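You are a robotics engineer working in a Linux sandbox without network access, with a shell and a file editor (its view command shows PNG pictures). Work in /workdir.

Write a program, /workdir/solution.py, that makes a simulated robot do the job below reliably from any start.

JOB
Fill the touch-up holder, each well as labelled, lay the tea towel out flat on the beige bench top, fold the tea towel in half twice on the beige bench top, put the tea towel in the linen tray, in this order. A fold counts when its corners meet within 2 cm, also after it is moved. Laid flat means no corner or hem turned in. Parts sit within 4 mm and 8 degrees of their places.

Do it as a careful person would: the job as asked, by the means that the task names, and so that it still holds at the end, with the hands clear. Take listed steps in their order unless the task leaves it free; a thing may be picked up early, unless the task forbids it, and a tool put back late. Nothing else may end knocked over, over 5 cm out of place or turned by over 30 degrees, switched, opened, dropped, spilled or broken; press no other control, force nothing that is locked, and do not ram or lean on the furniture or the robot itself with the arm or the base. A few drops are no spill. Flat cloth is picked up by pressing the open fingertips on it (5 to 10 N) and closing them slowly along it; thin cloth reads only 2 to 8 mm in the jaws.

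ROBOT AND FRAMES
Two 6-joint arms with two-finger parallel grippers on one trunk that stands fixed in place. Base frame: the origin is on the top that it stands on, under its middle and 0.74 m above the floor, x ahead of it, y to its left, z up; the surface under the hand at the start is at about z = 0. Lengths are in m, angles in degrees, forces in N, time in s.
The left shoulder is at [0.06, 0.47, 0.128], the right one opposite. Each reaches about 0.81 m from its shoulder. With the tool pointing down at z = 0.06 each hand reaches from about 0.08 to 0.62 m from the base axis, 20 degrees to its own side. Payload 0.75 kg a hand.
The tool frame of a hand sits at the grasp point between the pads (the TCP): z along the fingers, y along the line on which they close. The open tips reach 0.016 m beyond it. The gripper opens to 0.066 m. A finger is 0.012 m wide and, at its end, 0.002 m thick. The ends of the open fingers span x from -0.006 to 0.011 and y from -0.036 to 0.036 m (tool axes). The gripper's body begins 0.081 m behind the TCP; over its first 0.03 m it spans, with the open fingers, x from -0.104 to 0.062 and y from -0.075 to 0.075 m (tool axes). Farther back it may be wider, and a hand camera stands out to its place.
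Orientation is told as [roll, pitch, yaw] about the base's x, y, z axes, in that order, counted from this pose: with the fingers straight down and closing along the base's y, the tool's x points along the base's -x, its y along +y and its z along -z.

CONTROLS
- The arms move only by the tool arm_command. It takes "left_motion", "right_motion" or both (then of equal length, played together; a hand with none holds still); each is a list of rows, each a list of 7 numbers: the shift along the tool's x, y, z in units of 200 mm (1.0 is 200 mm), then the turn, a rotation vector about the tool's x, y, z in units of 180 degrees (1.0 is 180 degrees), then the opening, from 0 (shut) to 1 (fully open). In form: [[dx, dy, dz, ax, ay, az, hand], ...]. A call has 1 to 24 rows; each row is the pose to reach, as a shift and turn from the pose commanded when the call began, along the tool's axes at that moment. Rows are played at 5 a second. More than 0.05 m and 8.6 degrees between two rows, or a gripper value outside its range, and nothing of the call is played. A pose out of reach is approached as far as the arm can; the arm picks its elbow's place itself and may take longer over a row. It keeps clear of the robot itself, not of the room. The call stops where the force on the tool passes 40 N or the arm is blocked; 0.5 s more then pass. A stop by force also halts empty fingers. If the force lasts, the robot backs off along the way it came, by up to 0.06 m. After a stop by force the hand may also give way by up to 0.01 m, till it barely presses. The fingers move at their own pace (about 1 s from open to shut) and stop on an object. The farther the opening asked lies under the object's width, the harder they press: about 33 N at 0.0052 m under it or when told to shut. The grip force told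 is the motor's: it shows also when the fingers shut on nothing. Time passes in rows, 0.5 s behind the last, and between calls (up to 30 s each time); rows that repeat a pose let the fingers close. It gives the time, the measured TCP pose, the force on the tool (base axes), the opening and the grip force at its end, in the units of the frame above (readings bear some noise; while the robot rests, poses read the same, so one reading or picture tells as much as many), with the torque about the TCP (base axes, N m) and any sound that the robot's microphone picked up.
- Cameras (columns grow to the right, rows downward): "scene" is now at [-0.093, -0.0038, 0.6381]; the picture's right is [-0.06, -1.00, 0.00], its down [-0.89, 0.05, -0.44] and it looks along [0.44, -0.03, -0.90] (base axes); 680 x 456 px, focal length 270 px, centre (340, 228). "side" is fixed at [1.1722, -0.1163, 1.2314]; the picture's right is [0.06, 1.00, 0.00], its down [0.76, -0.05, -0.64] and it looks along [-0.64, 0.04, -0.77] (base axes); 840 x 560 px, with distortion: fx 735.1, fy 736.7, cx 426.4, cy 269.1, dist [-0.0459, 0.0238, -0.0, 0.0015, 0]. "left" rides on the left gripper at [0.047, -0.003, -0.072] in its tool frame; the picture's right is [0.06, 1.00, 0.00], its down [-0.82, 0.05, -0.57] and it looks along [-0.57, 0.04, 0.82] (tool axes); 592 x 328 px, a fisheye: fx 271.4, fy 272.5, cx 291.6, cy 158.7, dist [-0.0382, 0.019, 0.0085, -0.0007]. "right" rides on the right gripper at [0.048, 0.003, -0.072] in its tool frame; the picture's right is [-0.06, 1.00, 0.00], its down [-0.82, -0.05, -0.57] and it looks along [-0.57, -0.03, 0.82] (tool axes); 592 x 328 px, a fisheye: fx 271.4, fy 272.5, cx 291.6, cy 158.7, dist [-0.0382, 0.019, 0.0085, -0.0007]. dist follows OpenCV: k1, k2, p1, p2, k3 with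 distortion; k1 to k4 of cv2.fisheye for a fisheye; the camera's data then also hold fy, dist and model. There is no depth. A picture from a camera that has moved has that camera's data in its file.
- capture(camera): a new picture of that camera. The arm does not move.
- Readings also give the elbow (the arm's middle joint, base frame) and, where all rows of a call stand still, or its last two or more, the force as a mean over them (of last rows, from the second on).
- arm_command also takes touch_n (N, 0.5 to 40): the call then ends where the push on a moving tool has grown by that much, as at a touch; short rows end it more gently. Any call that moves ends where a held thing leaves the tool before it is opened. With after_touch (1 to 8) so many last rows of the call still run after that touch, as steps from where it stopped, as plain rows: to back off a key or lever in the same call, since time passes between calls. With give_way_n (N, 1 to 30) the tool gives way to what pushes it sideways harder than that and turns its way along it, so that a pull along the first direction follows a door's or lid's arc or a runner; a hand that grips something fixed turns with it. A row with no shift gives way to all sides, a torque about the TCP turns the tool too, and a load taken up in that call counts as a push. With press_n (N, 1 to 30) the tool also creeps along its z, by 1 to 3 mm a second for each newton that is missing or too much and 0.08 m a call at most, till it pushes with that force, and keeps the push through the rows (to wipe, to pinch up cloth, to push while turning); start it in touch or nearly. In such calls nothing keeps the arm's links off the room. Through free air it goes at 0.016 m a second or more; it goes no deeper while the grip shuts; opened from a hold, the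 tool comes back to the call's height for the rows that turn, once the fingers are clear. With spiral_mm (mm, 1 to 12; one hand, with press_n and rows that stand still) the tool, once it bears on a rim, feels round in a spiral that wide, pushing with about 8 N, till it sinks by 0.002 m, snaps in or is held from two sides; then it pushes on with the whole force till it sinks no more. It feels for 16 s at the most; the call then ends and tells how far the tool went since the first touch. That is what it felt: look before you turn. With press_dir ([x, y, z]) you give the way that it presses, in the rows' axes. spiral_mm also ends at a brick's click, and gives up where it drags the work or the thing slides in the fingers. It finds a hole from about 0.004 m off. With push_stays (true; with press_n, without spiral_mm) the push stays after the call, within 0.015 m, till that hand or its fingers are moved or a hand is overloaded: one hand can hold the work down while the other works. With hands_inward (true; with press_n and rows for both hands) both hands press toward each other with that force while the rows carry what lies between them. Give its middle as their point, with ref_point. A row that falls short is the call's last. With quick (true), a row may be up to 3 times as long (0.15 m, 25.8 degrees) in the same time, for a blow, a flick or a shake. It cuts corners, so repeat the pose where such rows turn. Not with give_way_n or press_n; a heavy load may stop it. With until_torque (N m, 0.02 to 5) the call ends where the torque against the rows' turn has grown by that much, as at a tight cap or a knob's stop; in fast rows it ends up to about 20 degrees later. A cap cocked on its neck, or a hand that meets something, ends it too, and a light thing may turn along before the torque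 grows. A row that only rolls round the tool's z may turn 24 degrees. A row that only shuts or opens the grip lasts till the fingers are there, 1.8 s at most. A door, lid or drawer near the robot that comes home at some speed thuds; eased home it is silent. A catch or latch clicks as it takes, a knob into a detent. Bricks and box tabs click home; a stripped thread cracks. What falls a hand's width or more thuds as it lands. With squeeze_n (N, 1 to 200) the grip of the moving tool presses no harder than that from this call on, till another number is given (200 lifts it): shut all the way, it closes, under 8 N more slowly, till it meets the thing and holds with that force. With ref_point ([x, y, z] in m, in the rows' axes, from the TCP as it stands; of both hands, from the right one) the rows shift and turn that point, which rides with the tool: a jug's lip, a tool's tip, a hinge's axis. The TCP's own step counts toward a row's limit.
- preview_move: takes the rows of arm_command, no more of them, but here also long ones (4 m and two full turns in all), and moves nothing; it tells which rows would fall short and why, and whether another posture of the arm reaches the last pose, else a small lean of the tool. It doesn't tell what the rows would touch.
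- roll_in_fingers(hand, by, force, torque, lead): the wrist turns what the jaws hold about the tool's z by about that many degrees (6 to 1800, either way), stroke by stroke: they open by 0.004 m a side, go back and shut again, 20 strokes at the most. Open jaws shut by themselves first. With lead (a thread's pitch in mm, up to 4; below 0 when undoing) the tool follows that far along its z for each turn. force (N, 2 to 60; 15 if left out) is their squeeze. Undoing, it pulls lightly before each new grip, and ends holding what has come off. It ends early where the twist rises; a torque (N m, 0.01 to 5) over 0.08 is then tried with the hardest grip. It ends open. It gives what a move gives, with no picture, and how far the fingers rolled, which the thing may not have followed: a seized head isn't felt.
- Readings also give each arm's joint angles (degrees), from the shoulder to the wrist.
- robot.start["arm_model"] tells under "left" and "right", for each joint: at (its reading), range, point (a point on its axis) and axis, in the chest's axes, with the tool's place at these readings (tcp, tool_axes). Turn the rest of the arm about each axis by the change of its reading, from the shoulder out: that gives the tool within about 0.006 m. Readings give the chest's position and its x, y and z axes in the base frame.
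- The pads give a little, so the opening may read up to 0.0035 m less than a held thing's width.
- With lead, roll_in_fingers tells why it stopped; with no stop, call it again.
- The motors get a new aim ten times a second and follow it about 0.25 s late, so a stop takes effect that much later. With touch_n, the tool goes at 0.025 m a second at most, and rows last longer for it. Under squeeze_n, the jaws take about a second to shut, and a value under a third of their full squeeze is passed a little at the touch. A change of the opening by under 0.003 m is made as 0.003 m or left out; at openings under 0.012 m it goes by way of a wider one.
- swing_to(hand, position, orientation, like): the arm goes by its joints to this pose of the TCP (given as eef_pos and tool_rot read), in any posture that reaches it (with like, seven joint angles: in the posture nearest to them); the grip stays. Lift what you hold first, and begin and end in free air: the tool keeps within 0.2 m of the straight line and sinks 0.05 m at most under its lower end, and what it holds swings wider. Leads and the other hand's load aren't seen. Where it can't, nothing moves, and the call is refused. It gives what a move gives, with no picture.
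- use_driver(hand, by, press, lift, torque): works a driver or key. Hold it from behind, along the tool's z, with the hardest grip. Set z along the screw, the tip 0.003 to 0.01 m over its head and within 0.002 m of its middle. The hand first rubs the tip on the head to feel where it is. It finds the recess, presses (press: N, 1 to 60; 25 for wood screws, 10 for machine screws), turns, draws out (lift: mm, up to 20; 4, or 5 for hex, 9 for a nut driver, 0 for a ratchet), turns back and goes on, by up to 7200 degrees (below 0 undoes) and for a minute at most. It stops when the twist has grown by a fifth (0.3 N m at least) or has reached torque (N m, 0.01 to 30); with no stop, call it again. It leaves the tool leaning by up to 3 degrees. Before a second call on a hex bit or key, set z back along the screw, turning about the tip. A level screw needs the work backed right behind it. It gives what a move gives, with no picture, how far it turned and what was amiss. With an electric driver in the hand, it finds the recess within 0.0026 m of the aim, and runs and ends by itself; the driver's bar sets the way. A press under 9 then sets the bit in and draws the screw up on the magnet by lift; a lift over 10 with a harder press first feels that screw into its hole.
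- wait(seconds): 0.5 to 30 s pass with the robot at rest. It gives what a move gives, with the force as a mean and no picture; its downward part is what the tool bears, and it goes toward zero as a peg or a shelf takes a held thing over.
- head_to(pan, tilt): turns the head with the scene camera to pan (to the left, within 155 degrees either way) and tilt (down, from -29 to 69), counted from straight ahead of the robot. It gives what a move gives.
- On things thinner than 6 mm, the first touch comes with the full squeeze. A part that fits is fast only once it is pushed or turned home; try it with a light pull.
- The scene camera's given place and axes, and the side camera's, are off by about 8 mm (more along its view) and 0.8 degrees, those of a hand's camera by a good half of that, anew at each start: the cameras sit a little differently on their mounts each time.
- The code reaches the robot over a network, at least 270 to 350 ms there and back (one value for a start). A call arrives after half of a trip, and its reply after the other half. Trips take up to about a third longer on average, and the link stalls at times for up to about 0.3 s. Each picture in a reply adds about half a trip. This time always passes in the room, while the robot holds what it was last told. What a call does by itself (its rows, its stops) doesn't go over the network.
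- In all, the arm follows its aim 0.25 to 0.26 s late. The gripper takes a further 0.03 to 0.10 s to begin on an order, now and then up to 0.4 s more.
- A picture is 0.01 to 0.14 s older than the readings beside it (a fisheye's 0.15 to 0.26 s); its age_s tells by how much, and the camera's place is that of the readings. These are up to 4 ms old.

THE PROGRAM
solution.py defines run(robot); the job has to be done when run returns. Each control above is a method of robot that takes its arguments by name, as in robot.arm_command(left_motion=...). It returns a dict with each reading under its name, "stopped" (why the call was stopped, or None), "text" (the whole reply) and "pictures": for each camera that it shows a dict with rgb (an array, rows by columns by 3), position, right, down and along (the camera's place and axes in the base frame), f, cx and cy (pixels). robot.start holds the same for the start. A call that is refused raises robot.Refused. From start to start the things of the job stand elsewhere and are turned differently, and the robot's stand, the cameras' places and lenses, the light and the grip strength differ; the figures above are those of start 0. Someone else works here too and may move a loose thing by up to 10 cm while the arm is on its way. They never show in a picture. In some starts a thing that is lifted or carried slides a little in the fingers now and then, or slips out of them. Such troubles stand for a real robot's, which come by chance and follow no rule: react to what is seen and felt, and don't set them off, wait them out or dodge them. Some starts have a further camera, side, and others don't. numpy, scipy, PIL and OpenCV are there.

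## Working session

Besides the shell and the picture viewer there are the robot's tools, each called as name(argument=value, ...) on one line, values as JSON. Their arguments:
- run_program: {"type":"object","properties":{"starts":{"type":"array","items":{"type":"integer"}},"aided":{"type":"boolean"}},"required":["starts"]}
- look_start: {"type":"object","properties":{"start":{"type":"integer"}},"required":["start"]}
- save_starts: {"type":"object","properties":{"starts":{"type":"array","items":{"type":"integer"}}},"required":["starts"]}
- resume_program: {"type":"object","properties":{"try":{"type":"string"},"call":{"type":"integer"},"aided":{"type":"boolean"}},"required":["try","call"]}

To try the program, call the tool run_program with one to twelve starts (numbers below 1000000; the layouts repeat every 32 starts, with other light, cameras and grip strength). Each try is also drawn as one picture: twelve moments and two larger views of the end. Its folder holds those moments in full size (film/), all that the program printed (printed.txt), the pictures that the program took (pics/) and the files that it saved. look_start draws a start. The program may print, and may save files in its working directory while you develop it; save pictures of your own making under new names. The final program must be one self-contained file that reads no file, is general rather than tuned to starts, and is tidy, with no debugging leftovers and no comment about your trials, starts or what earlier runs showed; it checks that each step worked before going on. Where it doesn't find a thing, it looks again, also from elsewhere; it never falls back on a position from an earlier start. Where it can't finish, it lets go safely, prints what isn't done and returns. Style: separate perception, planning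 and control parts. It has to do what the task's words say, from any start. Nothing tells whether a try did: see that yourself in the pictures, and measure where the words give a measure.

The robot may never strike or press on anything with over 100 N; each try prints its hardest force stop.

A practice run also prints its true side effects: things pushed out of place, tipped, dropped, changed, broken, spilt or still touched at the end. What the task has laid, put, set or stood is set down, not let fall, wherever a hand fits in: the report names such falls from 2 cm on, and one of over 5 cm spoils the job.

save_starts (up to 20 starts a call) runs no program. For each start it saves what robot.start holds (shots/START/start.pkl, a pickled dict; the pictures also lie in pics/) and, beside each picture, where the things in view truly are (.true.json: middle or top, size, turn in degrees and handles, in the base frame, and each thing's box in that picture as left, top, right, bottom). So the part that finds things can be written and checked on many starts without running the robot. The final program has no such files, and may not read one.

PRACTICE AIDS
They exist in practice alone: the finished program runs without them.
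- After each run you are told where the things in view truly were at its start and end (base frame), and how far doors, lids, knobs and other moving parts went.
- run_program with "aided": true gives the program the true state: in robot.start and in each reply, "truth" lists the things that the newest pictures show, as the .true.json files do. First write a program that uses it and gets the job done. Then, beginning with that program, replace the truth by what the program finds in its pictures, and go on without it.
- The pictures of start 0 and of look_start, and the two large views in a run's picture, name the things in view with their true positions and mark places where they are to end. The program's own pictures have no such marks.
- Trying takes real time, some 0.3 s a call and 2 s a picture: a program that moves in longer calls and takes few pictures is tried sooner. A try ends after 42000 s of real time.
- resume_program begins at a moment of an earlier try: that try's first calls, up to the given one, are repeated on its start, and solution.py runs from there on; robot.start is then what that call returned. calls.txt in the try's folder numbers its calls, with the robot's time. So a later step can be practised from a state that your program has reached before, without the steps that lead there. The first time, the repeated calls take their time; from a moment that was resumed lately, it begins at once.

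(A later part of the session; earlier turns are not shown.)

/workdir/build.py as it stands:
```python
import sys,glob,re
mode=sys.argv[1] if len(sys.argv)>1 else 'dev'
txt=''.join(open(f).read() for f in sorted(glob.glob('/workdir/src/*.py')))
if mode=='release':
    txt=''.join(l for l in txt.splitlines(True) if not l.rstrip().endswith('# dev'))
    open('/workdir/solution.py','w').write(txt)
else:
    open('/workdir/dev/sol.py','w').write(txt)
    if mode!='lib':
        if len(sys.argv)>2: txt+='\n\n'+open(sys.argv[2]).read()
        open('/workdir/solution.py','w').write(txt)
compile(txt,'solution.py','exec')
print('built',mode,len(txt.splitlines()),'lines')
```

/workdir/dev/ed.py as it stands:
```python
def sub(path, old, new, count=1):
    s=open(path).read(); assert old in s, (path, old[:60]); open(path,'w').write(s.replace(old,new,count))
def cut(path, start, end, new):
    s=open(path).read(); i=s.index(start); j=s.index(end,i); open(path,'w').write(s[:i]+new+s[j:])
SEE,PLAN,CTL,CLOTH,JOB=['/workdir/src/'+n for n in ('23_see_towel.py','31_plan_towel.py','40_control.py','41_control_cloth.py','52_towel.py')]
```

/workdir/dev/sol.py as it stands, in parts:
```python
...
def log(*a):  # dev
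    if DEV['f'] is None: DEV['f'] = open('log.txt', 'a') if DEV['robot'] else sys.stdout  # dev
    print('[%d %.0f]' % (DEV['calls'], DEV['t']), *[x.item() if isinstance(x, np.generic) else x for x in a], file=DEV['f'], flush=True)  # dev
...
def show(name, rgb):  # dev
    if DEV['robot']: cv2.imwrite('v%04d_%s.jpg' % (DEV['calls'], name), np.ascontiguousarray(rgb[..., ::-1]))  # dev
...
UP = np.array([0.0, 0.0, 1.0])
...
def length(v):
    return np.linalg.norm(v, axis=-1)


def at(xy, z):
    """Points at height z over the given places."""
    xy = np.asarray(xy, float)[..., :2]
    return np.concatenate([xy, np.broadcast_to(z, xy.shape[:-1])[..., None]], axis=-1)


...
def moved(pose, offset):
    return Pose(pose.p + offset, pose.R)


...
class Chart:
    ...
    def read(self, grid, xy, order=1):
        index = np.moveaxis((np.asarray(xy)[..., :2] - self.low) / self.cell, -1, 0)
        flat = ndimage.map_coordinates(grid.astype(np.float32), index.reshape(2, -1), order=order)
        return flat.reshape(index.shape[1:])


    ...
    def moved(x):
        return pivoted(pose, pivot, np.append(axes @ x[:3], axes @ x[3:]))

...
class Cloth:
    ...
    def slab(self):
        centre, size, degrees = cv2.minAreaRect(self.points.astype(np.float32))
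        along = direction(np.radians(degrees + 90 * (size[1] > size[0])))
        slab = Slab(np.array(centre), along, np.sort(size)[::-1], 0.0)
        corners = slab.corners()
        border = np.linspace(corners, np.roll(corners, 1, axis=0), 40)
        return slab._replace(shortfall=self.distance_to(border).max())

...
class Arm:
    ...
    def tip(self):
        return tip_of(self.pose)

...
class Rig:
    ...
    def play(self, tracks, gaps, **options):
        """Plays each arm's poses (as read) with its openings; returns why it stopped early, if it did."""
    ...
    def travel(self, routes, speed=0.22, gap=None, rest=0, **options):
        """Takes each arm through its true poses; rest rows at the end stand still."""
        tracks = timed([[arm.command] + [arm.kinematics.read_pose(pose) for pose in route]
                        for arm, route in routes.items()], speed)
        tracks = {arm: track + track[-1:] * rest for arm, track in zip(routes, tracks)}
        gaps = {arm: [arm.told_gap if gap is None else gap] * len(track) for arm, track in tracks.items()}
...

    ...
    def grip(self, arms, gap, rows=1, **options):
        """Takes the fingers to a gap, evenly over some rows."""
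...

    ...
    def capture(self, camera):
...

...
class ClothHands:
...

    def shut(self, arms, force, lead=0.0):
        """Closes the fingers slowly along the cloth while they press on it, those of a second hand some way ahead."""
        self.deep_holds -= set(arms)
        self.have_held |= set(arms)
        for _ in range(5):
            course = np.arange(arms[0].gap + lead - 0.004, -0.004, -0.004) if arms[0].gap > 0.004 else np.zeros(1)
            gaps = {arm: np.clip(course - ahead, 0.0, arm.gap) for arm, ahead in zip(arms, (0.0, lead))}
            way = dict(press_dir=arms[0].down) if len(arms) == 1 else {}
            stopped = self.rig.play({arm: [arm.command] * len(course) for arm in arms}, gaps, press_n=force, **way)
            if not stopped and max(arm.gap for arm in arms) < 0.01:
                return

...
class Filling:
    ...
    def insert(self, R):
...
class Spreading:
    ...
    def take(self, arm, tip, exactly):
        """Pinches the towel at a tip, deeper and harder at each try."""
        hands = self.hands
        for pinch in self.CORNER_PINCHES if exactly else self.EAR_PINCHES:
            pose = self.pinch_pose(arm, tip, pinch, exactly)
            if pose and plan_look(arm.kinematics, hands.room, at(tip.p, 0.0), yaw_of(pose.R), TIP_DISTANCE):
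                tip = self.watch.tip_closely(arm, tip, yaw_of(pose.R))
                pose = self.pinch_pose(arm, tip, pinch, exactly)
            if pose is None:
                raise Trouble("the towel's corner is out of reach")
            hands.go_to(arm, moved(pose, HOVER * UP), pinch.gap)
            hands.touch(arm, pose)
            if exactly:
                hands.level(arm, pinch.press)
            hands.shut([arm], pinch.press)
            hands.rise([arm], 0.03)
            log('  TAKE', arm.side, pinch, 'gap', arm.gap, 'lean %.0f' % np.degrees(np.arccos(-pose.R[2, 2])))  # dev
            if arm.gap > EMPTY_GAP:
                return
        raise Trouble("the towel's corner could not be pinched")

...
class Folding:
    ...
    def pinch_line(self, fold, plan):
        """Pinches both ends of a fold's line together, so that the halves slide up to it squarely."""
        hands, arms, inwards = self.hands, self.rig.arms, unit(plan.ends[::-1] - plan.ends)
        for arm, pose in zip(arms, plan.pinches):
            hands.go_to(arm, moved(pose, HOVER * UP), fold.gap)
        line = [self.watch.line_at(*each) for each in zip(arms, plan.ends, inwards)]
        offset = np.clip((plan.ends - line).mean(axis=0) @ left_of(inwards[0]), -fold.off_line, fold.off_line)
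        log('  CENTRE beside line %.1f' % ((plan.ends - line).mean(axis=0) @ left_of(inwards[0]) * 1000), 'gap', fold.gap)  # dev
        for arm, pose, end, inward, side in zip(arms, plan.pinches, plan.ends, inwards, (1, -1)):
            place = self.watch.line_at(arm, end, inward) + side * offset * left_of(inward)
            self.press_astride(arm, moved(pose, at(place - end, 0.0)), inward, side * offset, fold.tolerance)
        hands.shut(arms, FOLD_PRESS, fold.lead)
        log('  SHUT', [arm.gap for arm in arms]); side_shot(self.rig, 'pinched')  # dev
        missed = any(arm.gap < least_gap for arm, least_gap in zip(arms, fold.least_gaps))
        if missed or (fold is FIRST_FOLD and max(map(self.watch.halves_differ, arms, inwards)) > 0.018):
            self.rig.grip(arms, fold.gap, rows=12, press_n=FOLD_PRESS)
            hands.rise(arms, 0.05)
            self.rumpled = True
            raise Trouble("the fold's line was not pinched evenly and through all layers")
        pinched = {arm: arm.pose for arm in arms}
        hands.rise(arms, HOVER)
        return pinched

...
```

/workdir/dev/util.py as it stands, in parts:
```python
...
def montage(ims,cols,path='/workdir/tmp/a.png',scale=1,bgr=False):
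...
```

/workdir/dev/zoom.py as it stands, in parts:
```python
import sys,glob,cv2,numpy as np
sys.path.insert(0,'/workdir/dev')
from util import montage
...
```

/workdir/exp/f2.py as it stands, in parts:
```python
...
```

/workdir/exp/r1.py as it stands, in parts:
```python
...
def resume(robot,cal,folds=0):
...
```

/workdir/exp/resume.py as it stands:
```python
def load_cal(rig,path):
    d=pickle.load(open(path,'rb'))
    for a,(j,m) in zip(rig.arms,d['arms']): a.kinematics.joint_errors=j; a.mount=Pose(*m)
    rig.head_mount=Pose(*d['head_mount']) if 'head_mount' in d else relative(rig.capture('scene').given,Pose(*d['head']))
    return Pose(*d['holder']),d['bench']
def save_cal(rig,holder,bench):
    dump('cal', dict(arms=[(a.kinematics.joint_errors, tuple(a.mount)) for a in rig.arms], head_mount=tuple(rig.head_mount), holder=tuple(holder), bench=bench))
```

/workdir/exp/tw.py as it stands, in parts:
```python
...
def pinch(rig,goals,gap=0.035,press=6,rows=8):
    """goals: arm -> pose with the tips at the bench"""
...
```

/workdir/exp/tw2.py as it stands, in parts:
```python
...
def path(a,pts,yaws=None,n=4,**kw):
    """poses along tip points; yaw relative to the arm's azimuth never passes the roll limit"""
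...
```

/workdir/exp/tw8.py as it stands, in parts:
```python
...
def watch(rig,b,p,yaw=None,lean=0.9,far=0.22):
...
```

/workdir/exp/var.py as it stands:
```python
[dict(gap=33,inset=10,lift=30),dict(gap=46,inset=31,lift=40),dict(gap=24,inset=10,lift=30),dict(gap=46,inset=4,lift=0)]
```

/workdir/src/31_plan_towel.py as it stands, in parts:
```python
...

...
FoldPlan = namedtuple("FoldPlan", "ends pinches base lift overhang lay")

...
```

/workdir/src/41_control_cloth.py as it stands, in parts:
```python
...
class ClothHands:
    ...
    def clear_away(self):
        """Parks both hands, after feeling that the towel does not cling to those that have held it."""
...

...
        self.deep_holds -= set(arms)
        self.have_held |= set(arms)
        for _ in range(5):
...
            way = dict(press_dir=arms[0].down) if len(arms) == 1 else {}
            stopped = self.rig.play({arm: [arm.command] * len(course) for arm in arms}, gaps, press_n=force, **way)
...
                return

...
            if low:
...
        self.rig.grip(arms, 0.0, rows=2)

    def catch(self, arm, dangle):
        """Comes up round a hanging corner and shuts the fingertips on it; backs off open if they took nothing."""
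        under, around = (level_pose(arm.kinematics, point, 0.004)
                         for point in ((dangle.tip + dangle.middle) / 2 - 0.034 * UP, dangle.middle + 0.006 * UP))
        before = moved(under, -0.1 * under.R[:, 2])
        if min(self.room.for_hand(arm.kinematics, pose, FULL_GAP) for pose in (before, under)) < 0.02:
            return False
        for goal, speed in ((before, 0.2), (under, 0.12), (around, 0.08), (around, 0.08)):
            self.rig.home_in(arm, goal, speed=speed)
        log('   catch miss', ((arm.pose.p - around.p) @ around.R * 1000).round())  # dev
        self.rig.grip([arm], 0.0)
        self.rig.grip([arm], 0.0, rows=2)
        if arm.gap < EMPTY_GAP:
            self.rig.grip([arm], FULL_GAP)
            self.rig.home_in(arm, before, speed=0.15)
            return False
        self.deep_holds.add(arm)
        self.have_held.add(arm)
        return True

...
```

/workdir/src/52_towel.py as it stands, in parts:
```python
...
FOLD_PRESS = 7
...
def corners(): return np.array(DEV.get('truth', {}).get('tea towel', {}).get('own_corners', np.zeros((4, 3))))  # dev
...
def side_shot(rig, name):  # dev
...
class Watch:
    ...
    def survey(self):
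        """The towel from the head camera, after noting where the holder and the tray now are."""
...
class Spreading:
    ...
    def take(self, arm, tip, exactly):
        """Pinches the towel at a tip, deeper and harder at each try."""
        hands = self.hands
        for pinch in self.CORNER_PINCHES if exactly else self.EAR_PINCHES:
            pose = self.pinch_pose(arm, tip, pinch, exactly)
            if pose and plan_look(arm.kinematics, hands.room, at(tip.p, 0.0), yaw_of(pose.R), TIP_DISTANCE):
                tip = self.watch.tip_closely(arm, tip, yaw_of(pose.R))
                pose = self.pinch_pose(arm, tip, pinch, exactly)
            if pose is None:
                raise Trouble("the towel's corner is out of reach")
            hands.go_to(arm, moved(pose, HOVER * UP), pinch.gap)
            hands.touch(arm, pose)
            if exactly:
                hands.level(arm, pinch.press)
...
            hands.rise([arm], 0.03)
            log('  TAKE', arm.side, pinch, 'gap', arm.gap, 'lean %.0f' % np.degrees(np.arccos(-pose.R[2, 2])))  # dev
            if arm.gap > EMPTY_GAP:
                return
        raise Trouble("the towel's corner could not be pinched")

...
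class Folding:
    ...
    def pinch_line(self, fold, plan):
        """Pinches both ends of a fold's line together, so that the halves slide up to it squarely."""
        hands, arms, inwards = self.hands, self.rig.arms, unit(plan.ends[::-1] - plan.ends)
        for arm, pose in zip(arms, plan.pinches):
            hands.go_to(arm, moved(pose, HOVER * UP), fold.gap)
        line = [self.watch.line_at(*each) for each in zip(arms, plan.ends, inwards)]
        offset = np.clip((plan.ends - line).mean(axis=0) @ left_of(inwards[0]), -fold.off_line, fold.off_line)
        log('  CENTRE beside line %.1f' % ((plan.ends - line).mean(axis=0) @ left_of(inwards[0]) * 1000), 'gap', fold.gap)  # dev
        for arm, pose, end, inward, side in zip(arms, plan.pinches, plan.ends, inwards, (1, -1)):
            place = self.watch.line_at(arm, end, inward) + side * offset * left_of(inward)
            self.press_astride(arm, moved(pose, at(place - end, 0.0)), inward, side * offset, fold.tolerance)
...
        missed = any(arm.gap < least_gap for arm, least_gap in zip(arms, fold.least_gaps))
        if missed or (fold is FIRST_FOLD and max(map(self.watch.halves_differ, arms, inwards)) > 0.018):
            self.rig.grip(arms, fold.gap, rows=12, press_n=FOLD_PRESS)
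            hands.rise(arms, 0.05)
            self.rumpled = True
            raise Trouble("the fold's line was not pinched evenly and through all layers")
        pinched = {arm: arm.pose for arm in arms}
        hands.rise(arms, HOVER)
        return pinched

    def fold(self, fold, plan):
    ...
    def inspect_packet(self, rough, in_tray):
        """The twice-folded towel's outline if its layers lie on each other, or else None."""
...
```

```bash
cd /workdir && cat exp/r1.py && cat dev/ed.py && grep -n "FULL_GAP =" src/*.py && cat > tmp/e1.py <<'EOF'
import sys; sys.path.insert(0,'/workdir/dev')
from ed import *
cut(CLOTH,'    def shut(self, arms, force, lead=0.0):','    def catch(self, arm, dangle):','''    def gather(self, arms, force, gap=0.0, lead=0.0):
        """Closes the fingers slowly to a gap while they press on the cloth, those of a second hand some way ahead."""
        self.deep_holds -= set(arms)
        self.have_held |= set(arms)
        for _ in range(5):
            course = np.append(np.arange(arms[0].gap + lead - 0.004, gap, -0.004), gap)
            gaps = {arm: np.clip(course - ahead, gap, max(arm.gap, gap)) for arm, ahead in zip(arms, (0.0, lead))}
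            way = dict(press_dir=arms[0].down) if len(arms) == 1 else {}
            stopped = self.rig.play({arm: [arm.command] * len(course) for arm in arms}, gaps, press_n=force, **way)
            if not stopped and max(arm.gap for arm in arms) < gap + 0.01:
                return

    def shut_on_ridge(self, arms):
        """Raises the pressing fingertips till they are just clear, and shuts them on the ridge between them."""
        clear = {arm: arm.tip[2] + 0.002 for arm in arms}
        for step in [0.012] + 8 * [0.004]:
            low = [arm for arm in arms if arm.tip[2] < clear[arm]]
            if low:
                self.rig.travel({arm: [moved(arm.aim, step * UP)] for arm in low}, speed=0.06)
                log('   ease', *[((arm.tip - at(np.zeros(2), clear[arm] - 0.002)) * 1000).round(1) for arm in arms], [arm.force[2] for arm in arms])  # dev
        for arm in arms: show('p_eased_' + arm.side, self.rig.capture(arm.side).rgb)  # dev
        self.rig.grip(arms, 0.0, rows=6)
        self.rig.grip(arms, 0.0, rows=2)

''')
sub(JOB,"hands.shut([arm], pinch.press)","hands.gather([arm], pinch.press)")
sub(JOB,"""        hands.shut(arms, FOLD_PRESS, fold.lead)
""","""        hands.gather(arms, FOLD_PRESS, fold.gathered, fold.lead)
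        if fold.gathered:
            for arm in arms: show('p_gathered_' + arm.side, self.rig.capture(arm.side).rgb)  # dev
            hands.shut_on_ridge(arms)
            for arm in arms: show('p_shut_' + arm.side, self.rig.capture(arm.side).rgb)  # dev
""")
sub(JOB,"log('  SHUT', [arm.gap for arm in arms]); side_shot(self.rig, 'pinched')  # dev","side_shot(self.rig, 'pinched'); log('  SHUT', [arm.gap for arm in arms], 'dist', (length(corners() - arms[0].tip) * 1000).round())  # dev")
cut(PLAN,'Fold = namedtuple("Fold"','FoldPlan = namedtuple','''Fold = namedtuple("Fold", "hang insets gap gathered off_line tolerance lead least_gaps tilts")
FIRST_FOLD = Fold(hang=0.127, insets=(0.016, 0.016), gap=0.050, gathered=0.0, off_line=0.0045, tolerance=0.0025,
                  lead=0.0, least_gaps=(0.001, 0.001), tilts=(45,))
SECOND_FOLD = Fold(hang=0.197, insets=(0.016, 0.016), gap=0.064, gathered=0.028, off_line=0.001, tolerance=0.003,
                   lead=0.008, least_gaps=(0.001, 0.001), tilts=(22, 16, 10))
''')
EOF
python3 tmp/e1.py && grep -n "\.shut(" src/*.py exp/r1.py
```

```text
exec(open('/workdir/exp/resume.py').read())
def resume(robot,cal,folds=0):
    rig=Rig(robot); holder,bench=load_cal(rig,cal); save_cal(rig,holder,bench)
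    for a in rig.arms: a.told_gap=FULL_GAP if a.gap>0.02 else 0.0; rig.regain_command(a)
    rig.overview()
    stock=Stock([a.kinematics for a in rig.arms],holder,bench); stock.seated=set(KINDS)
    job=TowelJob(rig,stock); job.folds=folds
    return rig,job
def sub(path, old, new, count=1):
    s=open(path).read(); assert old in s, (path, old[:60]); open(path,'w').write(s.replace(old,new,count))
def cut(path, start, end, new):
    s=open(path).read(); i=s.index(start); j=s.index(end,i); open(path,'w').write(s[:i]+new+s[j:])
SEE,PLAN,CTL,CLOTH,JOB=['/workdir/src/'+n for n in ('23_see_towel.py','31_plan_towel.py','40_control.py','41_control_cloth.py','52_towel.py')]
src/10_geometry.py:9:FULL_GAP = 0.066
```

```bash
cd /workdir && cat > exp/x6.py <<'EOF'
exec(open('/workdir/exp/r1.py').read())
import glob,traceback
def run(robot):
    try:
        rig,job=resume(robot,glob.glob('/workdir/runs/089_start57/*cal.pkl')[0],1)
        for k in range(4):
            job.hands.clear_away() if k else None
            cloth=job.watch.survey()
            if job.folds==2:
                job.folding.inspect_packet(cloth.slab(),False); break
            job.step(cloth)
    except Exception: log('CRASH',traceback.format_exc())
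EOF
python3 build.py dev exp/x6.py
```

```text
built dev 3302 lines
```

resume_program(try="089_start57", call=495, aided=true)

```text
start 57: the program ran to its end; ended at 1043 s after 80 calls; force stops 0; side effects: none; picture: runs/096_start57/film.png
truly, at the start (base frame, m): cleaner bottle middle [0.229, 0.003, 0.053], turned -155.0 degrees; swab tube middle [0.187, 0.341, 0.043], turned 61.0 degrees; cavity paint pot middle [0.213, 0.203, 0.03], turned -113.0 degrees; primer pot middle [0.072, 0.094, 0.03], turned 124.0 degrees; thinner bottle middle [0.241, 0.087, 0.04], turned 11.0 degrees; polish jar middle [0.106, 0.016, 0.028], turned 103.0 degrees; grease pot middle [0.089, 0.256, 0.028], turned 150.0 degrees; brush tube middle [0.074, 0.32, 0.043], turned -172.0 degrees; sanding paste pot middle [0.33, 0.254, 0.028], turned -92.0 degrees; tea towel middle [0.437, -0.105, 0.022], its own corners [[0.431, -0.142, 0.001], [0.332, -0.193, 0.015], [0.477, -0.003, 0.001], [0.537, -0.145, 0.001]], 22% lying open; beige bench top top [0.26, -0.12, 0.0], turned 90.0 degrees; tray top [0.41, -0.515, 0.004], turned 90.0 degrees; touch-up holder middle [0.475, 0.22, 0.016], turned 90.0 degrees; linen tray middle [0.41, -0.515, 0.015], turned 90.0 degrees
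truly, at the end (base frame, m): cleaner bottle middle [0.409, 0.161, 0.059], turned -126.0 degrees; swab tube middle [0.409, 0.221, 0.049], turned 73.0 degrees; cavity paint pot middle [0.409, 0.28, 0.036], turned -81.0 degrees; primer pot middle [0.471, 0.159, 0.036], turned 176.0 degrees; thinner bottle middle [0.47, 0.22, 0.046], turned 26.0 degrees; polish jar middle [0.472, 0.279, 0.034], turned 113.0 degrees; grease pot middle [0.532, 0.16, 0.034], turned -140.0 degrees; brush tube middle [0.531, 0.219, 0.049], turned -111.0 degrees; sanding paste pot middle [0.532, 0.278, 0.034], turned -75.0 degrees; tea towel middle [0.45, -0.03, 0.004], its own corners [[0.536, 0.056, 0.006], [0.575, 0.006, 0.001], [0.539, 0.058, 0.005], [0.525, 0.058, 0.001]], 28% lying open; beige bench top top [0.26, -0.12, 0.0], turned 90.0 degrees; tray top [0.41, -0.515, 0.004], turned 90.0 degrees; steel parts dish middle [0.12, 0.71, 0.191], turned 90.0 degrees; touch-up holder middle [0.476, 0.22, 0.016], turned 90.0 degrees; cross-head screwdriver middle [0.04, 0.852, 0.184], turned -175.0 degrees
```

```bash
cd /workdir && grep -v "lay \|slide" runs/096_start57/log.txt | cut -c1-260 && ls runs/096_start57/v*
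```

```text
[4 910] holder search [0.426 0.192 0.   ] -96.0 0.34863415360450745
[4 910]   holder fit [-7.  -8.1 -2.3] [-0.    0.09 -0.35] fits 19 of 103 hold 4.0
[4 910]   tray [ 0.416 -0.51   0.   ] 1.0 0.78
[4 910] STEP folds 1 TRUE [[534, -39, 6], [537, -37, 1], [127, 41, 1], [129, 35, 4]] 01 6 32 7 03 412 12 417 02 415 13 414 open 0.51 top 0.011
[4 910]   head size [444. 156.] shortfall 14 area 0.064 [ 0.3176 -0.0704] lane -0.133
[6 916] strip TRUE [[534, -39, 6], [537, -37, 1], [127, 41, 1], [129, 35, 4]] 01 6 32 7 03 412 12 417 02 415 13 414 open 0.51 top 0.011
[6 916]   size [429. 151.] shortfall 13 turn -9.6 [ 0.3174 -0.0674]
[6 916]    fold plan 60 22 [ 0.375 -0.037] [array([  20., -100.]), array([  20., -100.])] room [0.042, 0.078] [0.032, 0.053] margin [0.14, 0.1]
[9 924]   line left [3.5 4.9]
[10 924]   line right [ 8.2 -3. ]
[10 924]   CENTRE beside line 2.4 gap 0.064
[11 924]   line left [3.5 5.4]
[13 930]    stopped: stopped in row 1 (left hand): the force on the tool changed by as much as was asked; the commanded pose now lies on the row's line, as far along as the tool got
[16 934]    level left 1.13/0.80/6 0.38/0.61/5 -0.00/-0.29/6 at [ 0.3359 -0.0221  0.0027]
[17 934]   ASTRIDE left 6.0 want 1.0 by joints [6.2 6.4]
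[24 945]    level left 1.70/0.92/2 0.48/0.68/8 0.11/-0.44/7 at [ 0.3271 -0.0161  0.0027]
[25 945]   ASTRIDE left -1.0 want 1.0 by joints [-3.5  1.9]
[26 945]   line right [ 7.4 -3.1]
[28 950]    stopped: stopped in row 1 (right hand): the force on the tool changed by as much as was asked; the commanded pose now lies on the row's line, as far along as the tool got
[30 953]    level right 0.95/1.36/5 0.29/-0.05/8 at [ 0.3043 -0.1222  0.0044]
[31 953]   ASTRIDE right -3.3 want -1.0 by joints [-2.6  6.5]
[35 963]    ease [326.7 -17.5  -0.2] [ 303.7 -124.7   -0.1] [7.6, 4.6]
[36 964]    ease [326.  -15.7   0.3] [ 302.8 -126.2   -0. ] [4.1, 1.2]
[37 965]    ease [325.3 -13.9   0.6] [ 301.4 -127.6   -0. ] [1.9, -1.5]
[38 966]    ease [323.8 -12.5   1.1] [ 299.8 -129.1    0.6] [-1.3, -3.8]
[39 967]    ease [323.1 -11.7   1.3] [ 299.6 -128.8    4. ] [-1.0, -3.1]
[40 968]    ease [322.9 -11.2   2.8] [ 299.9 -128.6    4.4] [-2.0, -3.2]
[47 980] pinched TRUE [[501, -15, 5], [522, -34, 1], [147, 36, 1], [150, 30, 4]] 01 29 32 7 03 354 12 381 02 358 13 377 open 0.45 top 0.029
[47 980]   SHUT [0.0034, 0.0029] dist [177. 200. 183. 179.]
[55 995]    pull [0.12  0.124 0.126] [ 5.1  7.9 12. ] 0.0032 0.0029
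[56 995] fold_hang TRUE [[468, 26, 36], [463, -22, 7], [468, 27, 30], [459, 26, 41]] 01 56 32 14 03 10 12 54 02 6 13 59 open 0.07 top 0.247
[56 995]    tips [array([0.4576, 0.0241, 0.2205]), array([ 0.4538, -0.1008,  0.2362])] from left tip [185. 219. 191. 180.]
[58 999] fold_out TRUE [[659, 37, 56], [654, -3, 22], [662, 43, 49], [639, 44, 56]] 01 53 32 24 03 21 12 54 02 10 13 60 open 0.07 top 0.25
[58 999]    tips [array([0.6312, 0.0267, 0.2334]), array([ 0.6271, -0.101 ,  0.2366])]
[68 1015] fold_down TRUE [[537, 55, 6], [576, 6, 1], [540, 57, 5], [526, 58, 1]] 01 63 32 15 03 12 12 63 02 4 13 72 open 0.26 top 0.04
[75 1030]   CLING [0.0, 0.0]
[78 1038] holder search [0.426 0.192 0.   ] -96.0 0.34730014204978943
[78 1038]   holder fit [-6.8 -7.9 -1.9] [-0.04  0.08 -0.48] fits 19 of 103 hold 4.0
[78 1038]   tray [ 0.416 -0.51   0.   ] 1.0 0.78
[80 1043] packet TRUE [[536, 56, 6], [575, 6, 1], [539, 58, 5], [525, 58, 1]] 01 64 32 15 03 12 12 63 02 4 13 72 open 0.28 top 0.024
[80 1043]   size [240. 165.] shortfall 19 turn 3.6 [ 0.4519 -0.0262]
[80 1043] REJECT
runs/096_start57/v0004_survey.jpg
runs/096_start57/v0006_strip.jpg
runs/096_start57/v0009_line_left.jpg
runs/096_start57/v0010_line_right.jpg
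runs/096_start57/v0011_line_left.jpg
runs/096_start57/v0017_astride_left.jpg
runs/096_start57/v0025_astride_left.jpg
runs/096_start57/v0026_line_right.jpg
runs/096_start57/v0031_astride_right.jpg
runs/096_start57/v0033_p_gathered_left.jpg
runs/096_start57/v0034_p_gathered_right.jpg
runs/096_start57/v0041_p_eased_left.jpg
runs/096_start57/v0042_p_eased_right.jpg
runs/096_start57/v0045_p_shut_left.jpg
runs/096_start57/v0046_p_shut_right.jpg
runs/096_start57/v0047_pinched_side.jpg
runs/096_start57/v0056_fold_hang_side.jpg
runs/096_start57/v0058_fold_out_side.jpg
runs/096_start57/v0068_fold_down_side.jpg
runs/096_start57/v0080_packet.jpg
```

```bash
cd /workdir && cat > dev/zoom2.py <<'EOF'
import sys,glob,cv2,numpy as np
sys.path.insert(0,'/workdir/dev')
from util import montage
ims=[]
keys=sys.argv[2].split(','); cols=int(sys.argv[3]) if len(sys.argv)>3 else 3
for f in sorted(glob.glob('/workdir/runs/%s*/v*.jpg'%sys.argv[1])):
    if not any(k in f.split('/')[-1] for k in keys): continue
    im=cv2.imread(f)[10:210,130:470]; im=(255*(im/255.)**0.6).astype(np.uint8); s=1400/cols/340; im=cv2.resize(im,None,fx=s,fy=s,interpolation=cv2.INTER_CUBIC)
    cv2.putText(im,f.split('start')[-1].split('/')[0]+' '+f.split('/')[-1][1:-4],(3,14),0,0.4,(0,0,255),1); ims.append(im)
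print(len(ims)); montage(ims[:24],cols,bgr=True)
EOF
python3 dev/zoom2.py 096 _p_ 2
```

```text
6
```

View /workdir/tmp/a.png

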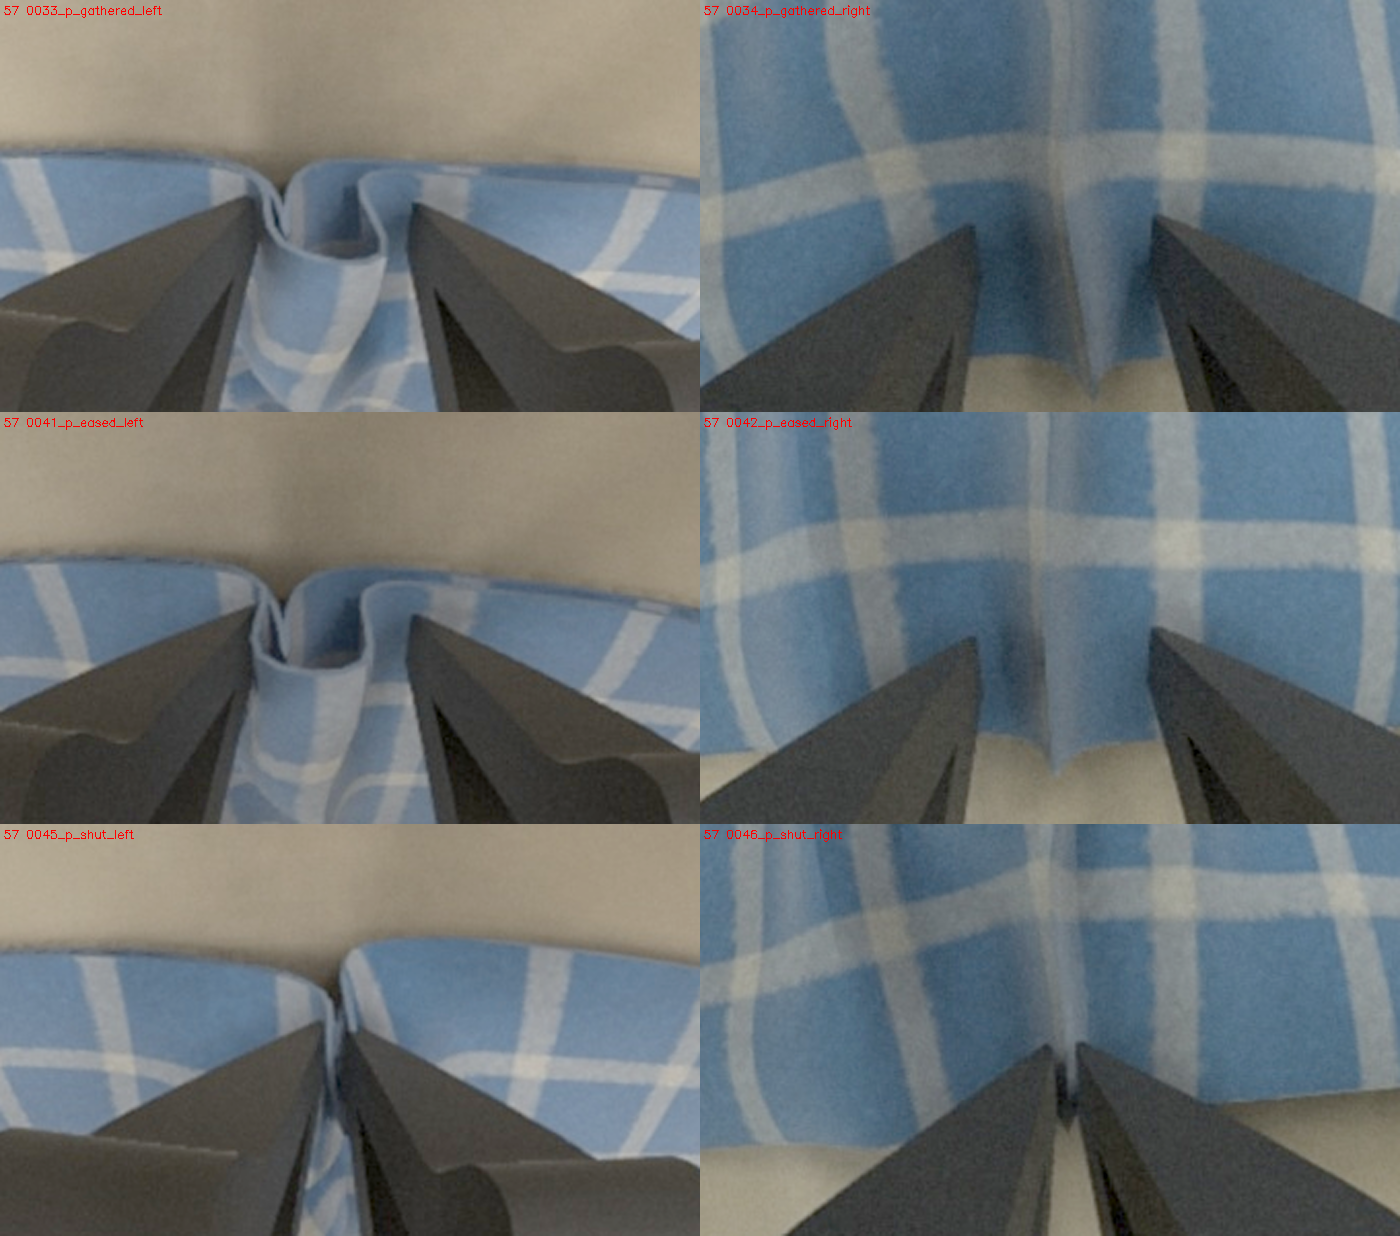

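```bash
cd /workdir && cat dev/f2.py && python3 dev/f2.py '0[6-8]*' | cut -c1-190
```

```text
import sys,glob,re,numpy as np
# every second-fold pinch: parameters, gaps, shortening of the layers, result
for pat in sys.argv[1:]:
  for d in sorted(glob.glob('/workdir/runs/'+pat)):
    try: L=open(d+'/log.txt').read().split('\n')
    except FileNotFoundError: continue
    src=open(d+'/solution.py').read()
    m=re.search(r'SECOND_FOLD = Fold\((.*?)tilts',src,re.S); par=re.sub(r'\s+',' ',m.group(1)) if m else ''
    par=' '.join(re.findall(r'(?:insets?|gap|lead)=(?:\([^)]*\)|[\d.]+)',par)[:3]).replace('inset','i').replace('gap','g').replace('lead','l')
    st=None
    for i,l in enumerate(L):
        if re.search(r'\] strip TRUE',l): st=[int(x) for x in re.search(r'03 (\d+) 12 (\d+)',l).groups()]; plan=''; lev={}; c=np.array(eval(re.search(r'TRUE (\[\[.*?\]\])',l).group(1))); top=(0,3) if c[0,2]+c[3,2]>c[1,2]+c[2,2] else (1,2); far=max(top,key=lambda i:c[i,0]); cls='AB'[far%2]+str(far)+str(c[:,2].tolist()).replace(' ','')
        if st and 'fold plan' in l: plan=re.sub(r'array|\s|\.|\(|\)','',l[l.index('[array'):l.index('room')])
        if st and ' level ' in l:
            w=l.split('level')[1].split(); lev[w[0]]=w[w.index('at')-1]
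        if st and 'SHUT' in l:
            g=re.search(r'SHUT (.*)',l).group(1)[:40]; sh=res=''
            for k in L[i+1:i+40]:
                if 'pinched TRUE' in k and not sh: sh=[a-int(x) for a,x in zip(st,re.search(r'03 (\d+) 12 (\d+)',k).groups())]
                if 'fold_down TRUE' in k: res=re.search(r'01 .* 13 \d+',k).group(0); res=' '.join(res.split()[1::2]); break
                if 'TROUBLE' in k: res='abort'; break
            print(d.split('/')[-1][:14],l.split(']')[0][1:],cls,par,plan[:9],g,sh,'->',res); st=None
060_start0 14 860 B1[5,7,3,1] i=0.012 g=0.0032 [[25,-97] right 0.048 8 gap 0.0045 0.0045 [ 0.3027 [9, 8] -> 79 86 31 6 81 85
061_start0 20 866 B1[5,7,3,1] i=0.012 g=0.0032 [[25,-97] right 0.048 8 gap 0.0043 0.0043 [ 0.3001 [24, 23] -> 20 36 7 20 38 18
062_start0 16 859 B1[5,7,3,1] i=0.012 g=0.0032 [[25,-97] right 0.048 8 gap 0.0046 0.0043 [ 0.2996 [22, 22] -> 24 12 8 15 18 22
063_start0 17 862 B1[5,7,3,1] i=0.012 g=0.0032 [[25,-97] right 0.048 8 gap 0.0046 0.0046 [ 0.302  [36, 37] -> 9 13 38 40 44 32
064_start0 16 871 B1[5,7,3,1] i=0.012 g=0.0032 [[25,-97] right 0.062 8 gap 0.0092 0.004 [ 0.3001  [26, 25] -> 7 18 15 15 17 19
065_start0 16 865 B1[5,7,3,1] i=0.012 g=0.0032 [[25,-97] right 0.062 8 gap 0.0092 0.004 [ 0.2999  [27, 26] -> 10 22 15 16 21 20
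066_start0 16 859 B1[5,7,3,1] i=0.012 g=0.0032 [[25,-97] right 0.062 8 gap 0.0034 0.0037 [ 0.3002 [26, 26] -> 6 19 27 23 26 27
067_start0 31 890 B1[5,7,3,1] i=0.012 g=0.0032 [[25,-97] [0.0061, 0.0024] [array([0.3209, 0.0423, [37, 36] -> 8 17 4 13 18 9
068_start0 25 879 B1[5,7,3,1] i=0.012 g=0.0032 [[25,-97] [0.0027, 0.0039] [array([0.3224, 0.0412, [34, 33] -> 88 133 54 22 108 118
069_start0 24 874 B1[5,7,3,1] i=0.012 g=0.0032 [[25,-97] [0.0067, 0.0042] [array([0.3224, 0.0401, [39, 39] -> 6 18 9 16 17 10
070_start0 103 900 B1[4,8,2,1] i=0.012 g=0.054 [[30,-95] [0.0076, 0.0045] [43, 44] -> 11 12 10 12 13 17
073_start10 616 1072 A0[3,1,1,5] i=0.012 g=0.054 [[25,-97] [0.0025, 0.005] [55, 44] -> 203 71 72 61 143 132
073_start3 430 747 A0[3,1,1,3] i=0.012 g=0.054 [[25,-92] [0.0044, 0.0034] [45, 44] -> 12 5 15 18 14 22
074_start3 16 696 A0[3,1,1,3] i=0.012 g=0.054  0.0031 [ 0.2751 -0.0912  0.0017] [38, 35] -> 
075_start3 15 695 A0[3,1,1,3] i=0.012 g=0.054  0.0031 [ 0.2751 -0.0892  0.0017] [41, 37] -> 
076_start3 17 697 A0[3,1,1,3] i=0.012 g=0.054  0.0041 [ 0.2749 -0.0906  0.0019] [56, 46] -> 
077_start3 14 692 A0[3,1,1,3] i=0.012 g=0.054  0.0037 [ 0.2493 -0.0858  0.002 ] [42, 39] -> 
080_start3 78 801 A0[3,1,1,3] i=0.012 g=0.054 l=0.012 [[25,-94] [0.0048, 0.0044] [49, 45] -> 27 5 22 5 26 8
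081_start3 114 837 A0[3,1,1,3] i=0.012 g=0.054 l=0.012 [[25,-96] [0.0048, 0.0027] [39, 37] -> 9 6 6 5 8 10
082_start34 576 985 A0[1,1,1,5] i=0.012 g=0.054 l=0.012 [[25,-96] [0.0026, 0.0029] [32, 17] -> abort
082_start34 627 1081 A0[2,1,1,5] i=0.012 g=0.054 l=0.012 [[30,-93] [0.0036, 0.0034] [32, 37] -> 3 13 19 9 9 20
082_start37 547 970 A0[24,22,1,1] i=0.012 g=0.054 l=0.012 [[25,-95] [0.0024, 0.003] [29, 20] -> abort
082_start37 605 1077 B1[19,19,1,1] i=0.012 g=0.054 l=0.012 [[25,-90] [0.0022, 0.0064] [38, 39] -> abort
082_start37 689 1219 A0[23,20,1,1] i=0.012 g=0.054 l=0.012 [[25,-90] [0.0026, 0.003] [41, 39] -> abort
082_start37 738 1318 A0[24,21,1,1] i=0.012 g=0.054 l=0.012 [[25,-90] [0.0024, 0.0034] [52, 52] -> abort
082_start37 789 1416 A0[24,21,1,1] i=0.012 g=0.054 l=0.012 [[25,-89] [0.0051, 0.0035] [41, 34] -> 13 74 85 16 14 89
082_start38 580 1002 A0[7,1,1,5] i=0.012 g=0.054 l=0.012 [[25,-98] [0.0057, 0.0034] [21, 21] -> 6 23 22 10 14 20
082_start40 638 1146 B1[1,2,3,1] i=0.012 g=0.054 l=0.012 [[25,-98] [0.0051, 0.0055] [28, 27] -> 4 21 16 22 22 20
082_start43 710 1256 B3[3,1,1,3] i=0.012 g=0.054 l=0.012 [[25,-95] [0.0066, 0.003] [35, 37] -> 19 3 16 11 17 14
082_start52 574 961 B1[1,6,4,1] i=0.012 g=0.054 l=0.012 [[25,-98] [0.0087, 0.0038] [21, 22] -> 8 19 8 17 19 14
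082_start54 626 1093 A0[7,1,1,9] i=0.012 g=0.054 l=0.012 [[25,-98] [0.0019, 0.0028] [39, 31] -> abort
082_start54 668 1180 A0[8,1,1,10] i=0.012 g=0.054 l=0.012 [[20,-97] [0.0025, 0.0028] [29, 25] -> abort
082_start54 743 1303 A0[9,1,1,9] i=0.012 g=0.054 l=0.012 [[20,-97] [0.0025, 0.0037] [30, 19] -> abort
082_start54 802 1410 A0[9,1,1,9] i=0.012 g=0.054 l=0.012 [[25,-92] [0.0028, 0.0028] [1, 2] -> abort
084_start39 551 1000 A0[5,3,1,2] i=0.012 g=0.048 l=0.012 [[20,-96] [0.0024, 0.0032] [35, 33] -> abort
084_start39 601 1095 A0[5,3,1,2] i=0.012 g=0.048 l=0.012 [[15,81], [0.0064, 0.004] [24, 23] -> 2 8 11 6 8 9
088_start33 622 1123 B1[1,3,3,1] i=0.012 g=0.048 l=0.012 [[25,-94] [0.0025, 0.0037] [33, 36] -> abort
088_start33 665 1218 B1[1,3,3,1] i=0.012 g=0.048 l=0.012 [[15,87], [0.005, 0.0047] [52, 51] -> 6 9 29 20 23 25
088_start36 545 966 B1[1,8,5,1] i=0.012 g=0.048 l=0.012 [[15,82], [0.0047, 0.0034] [33, 33] -> 9 3 2 13 4 11
088_start37 498 883 B1[1,3,3,1] i=0.012 g=0.048 l=0.012 [[20,-94] [0.0034, 0.0043] [38, 40] -> 5 4 5 5 8 4
088_start38 641 1128 A0[9,1,1,3] i=0.012 g=0.048 l=0.012 [[20,-95] [0.0049, 0.0034] [39, 31] -> 10 8 12 6 10 9
088_start39 701 1235 A0[3,1,1,3] i=0.012 g=0.048 l=0.012 [[20,-95] [0.0048, 0.0036] [32, 32] -> 3 4 8 6 5 10
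088_start41 658 1168 A0[5,1,1,2] i=0.012 g=0.048 l=0.012 [[25,-95] [0.0024, 0.0036] [29, 20] -> abort
088_start41 736 1301 A0[6,1,1,2] i=0.012 g=0.048 l=0.012 [[25,-92] [0.0028, 0.0028] [34, 27] -> abort
089_start35 536 978 B1[1,3,3,1] is=(0.018, 0.012) g=0.048 l=0.012 [[10,85], [0.0042, 0.0067] [34, 37] -> 4 5 5 9 9 4
089_start42 529 983 B1[1,3,3,1] is=(0.018, 0.012) g=0.048 l=0.012 [[20,82], [0.0066, 0.0043] [39, 48] -> 5 26 3 25 28 6
089_start44 614 1097 A0[2,1,1,3] is=(0.018, 0.012) g=0.048 l=0.012 [[20,86], [0.0038, 0.0032] [54, 41] -> 4 23 25 6 2 28
089_start45 574 1035 A0[3,1,1,3] is=(0.018, 0.012) g=0.048 l=0.012 [[20,87], [0.0024, 0.0036] [34, 29] -> 111 99 3 18 101 110
089_start47 705 1284 B1[9,12,2,1] is=(0.018, 0.012) g=0.048 l=0.012 [[20,85], [0.0027, 0.0034] [37, 42] -> 100 136 8 36 136 101
089_start49 546 981 A0[3,1,1,10] is=(0.018, 0.012) g=0.048 l=0.012 [[20,-97] [0.0029, 0.0027] [60, 47] -> 135 27 20 123 17 149
089_start51 609 1122 A0[5,1,1,5] is=(0.018, 0.012) g=0.048 l=0.012 [[20,-95] [0.0037, 0.0034] [42, 36] -> 91 112 52 13 89 114
089_start57 524 964 A0[6,1,1,4] is=(0.018, 0.012) g=0.048 l=0.012 [[25,-100 [0.0024, 0.0027] [25, 22] -> 139 20 20 100 39 119
089_start60 671 1206 A0[3,1,1,3] is=(0.018, 0.012) g=0.048 l=0.012 [[10,85], [0.0027, 0.0032] [33, 22] -> 114 103 6 8 108 109
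```

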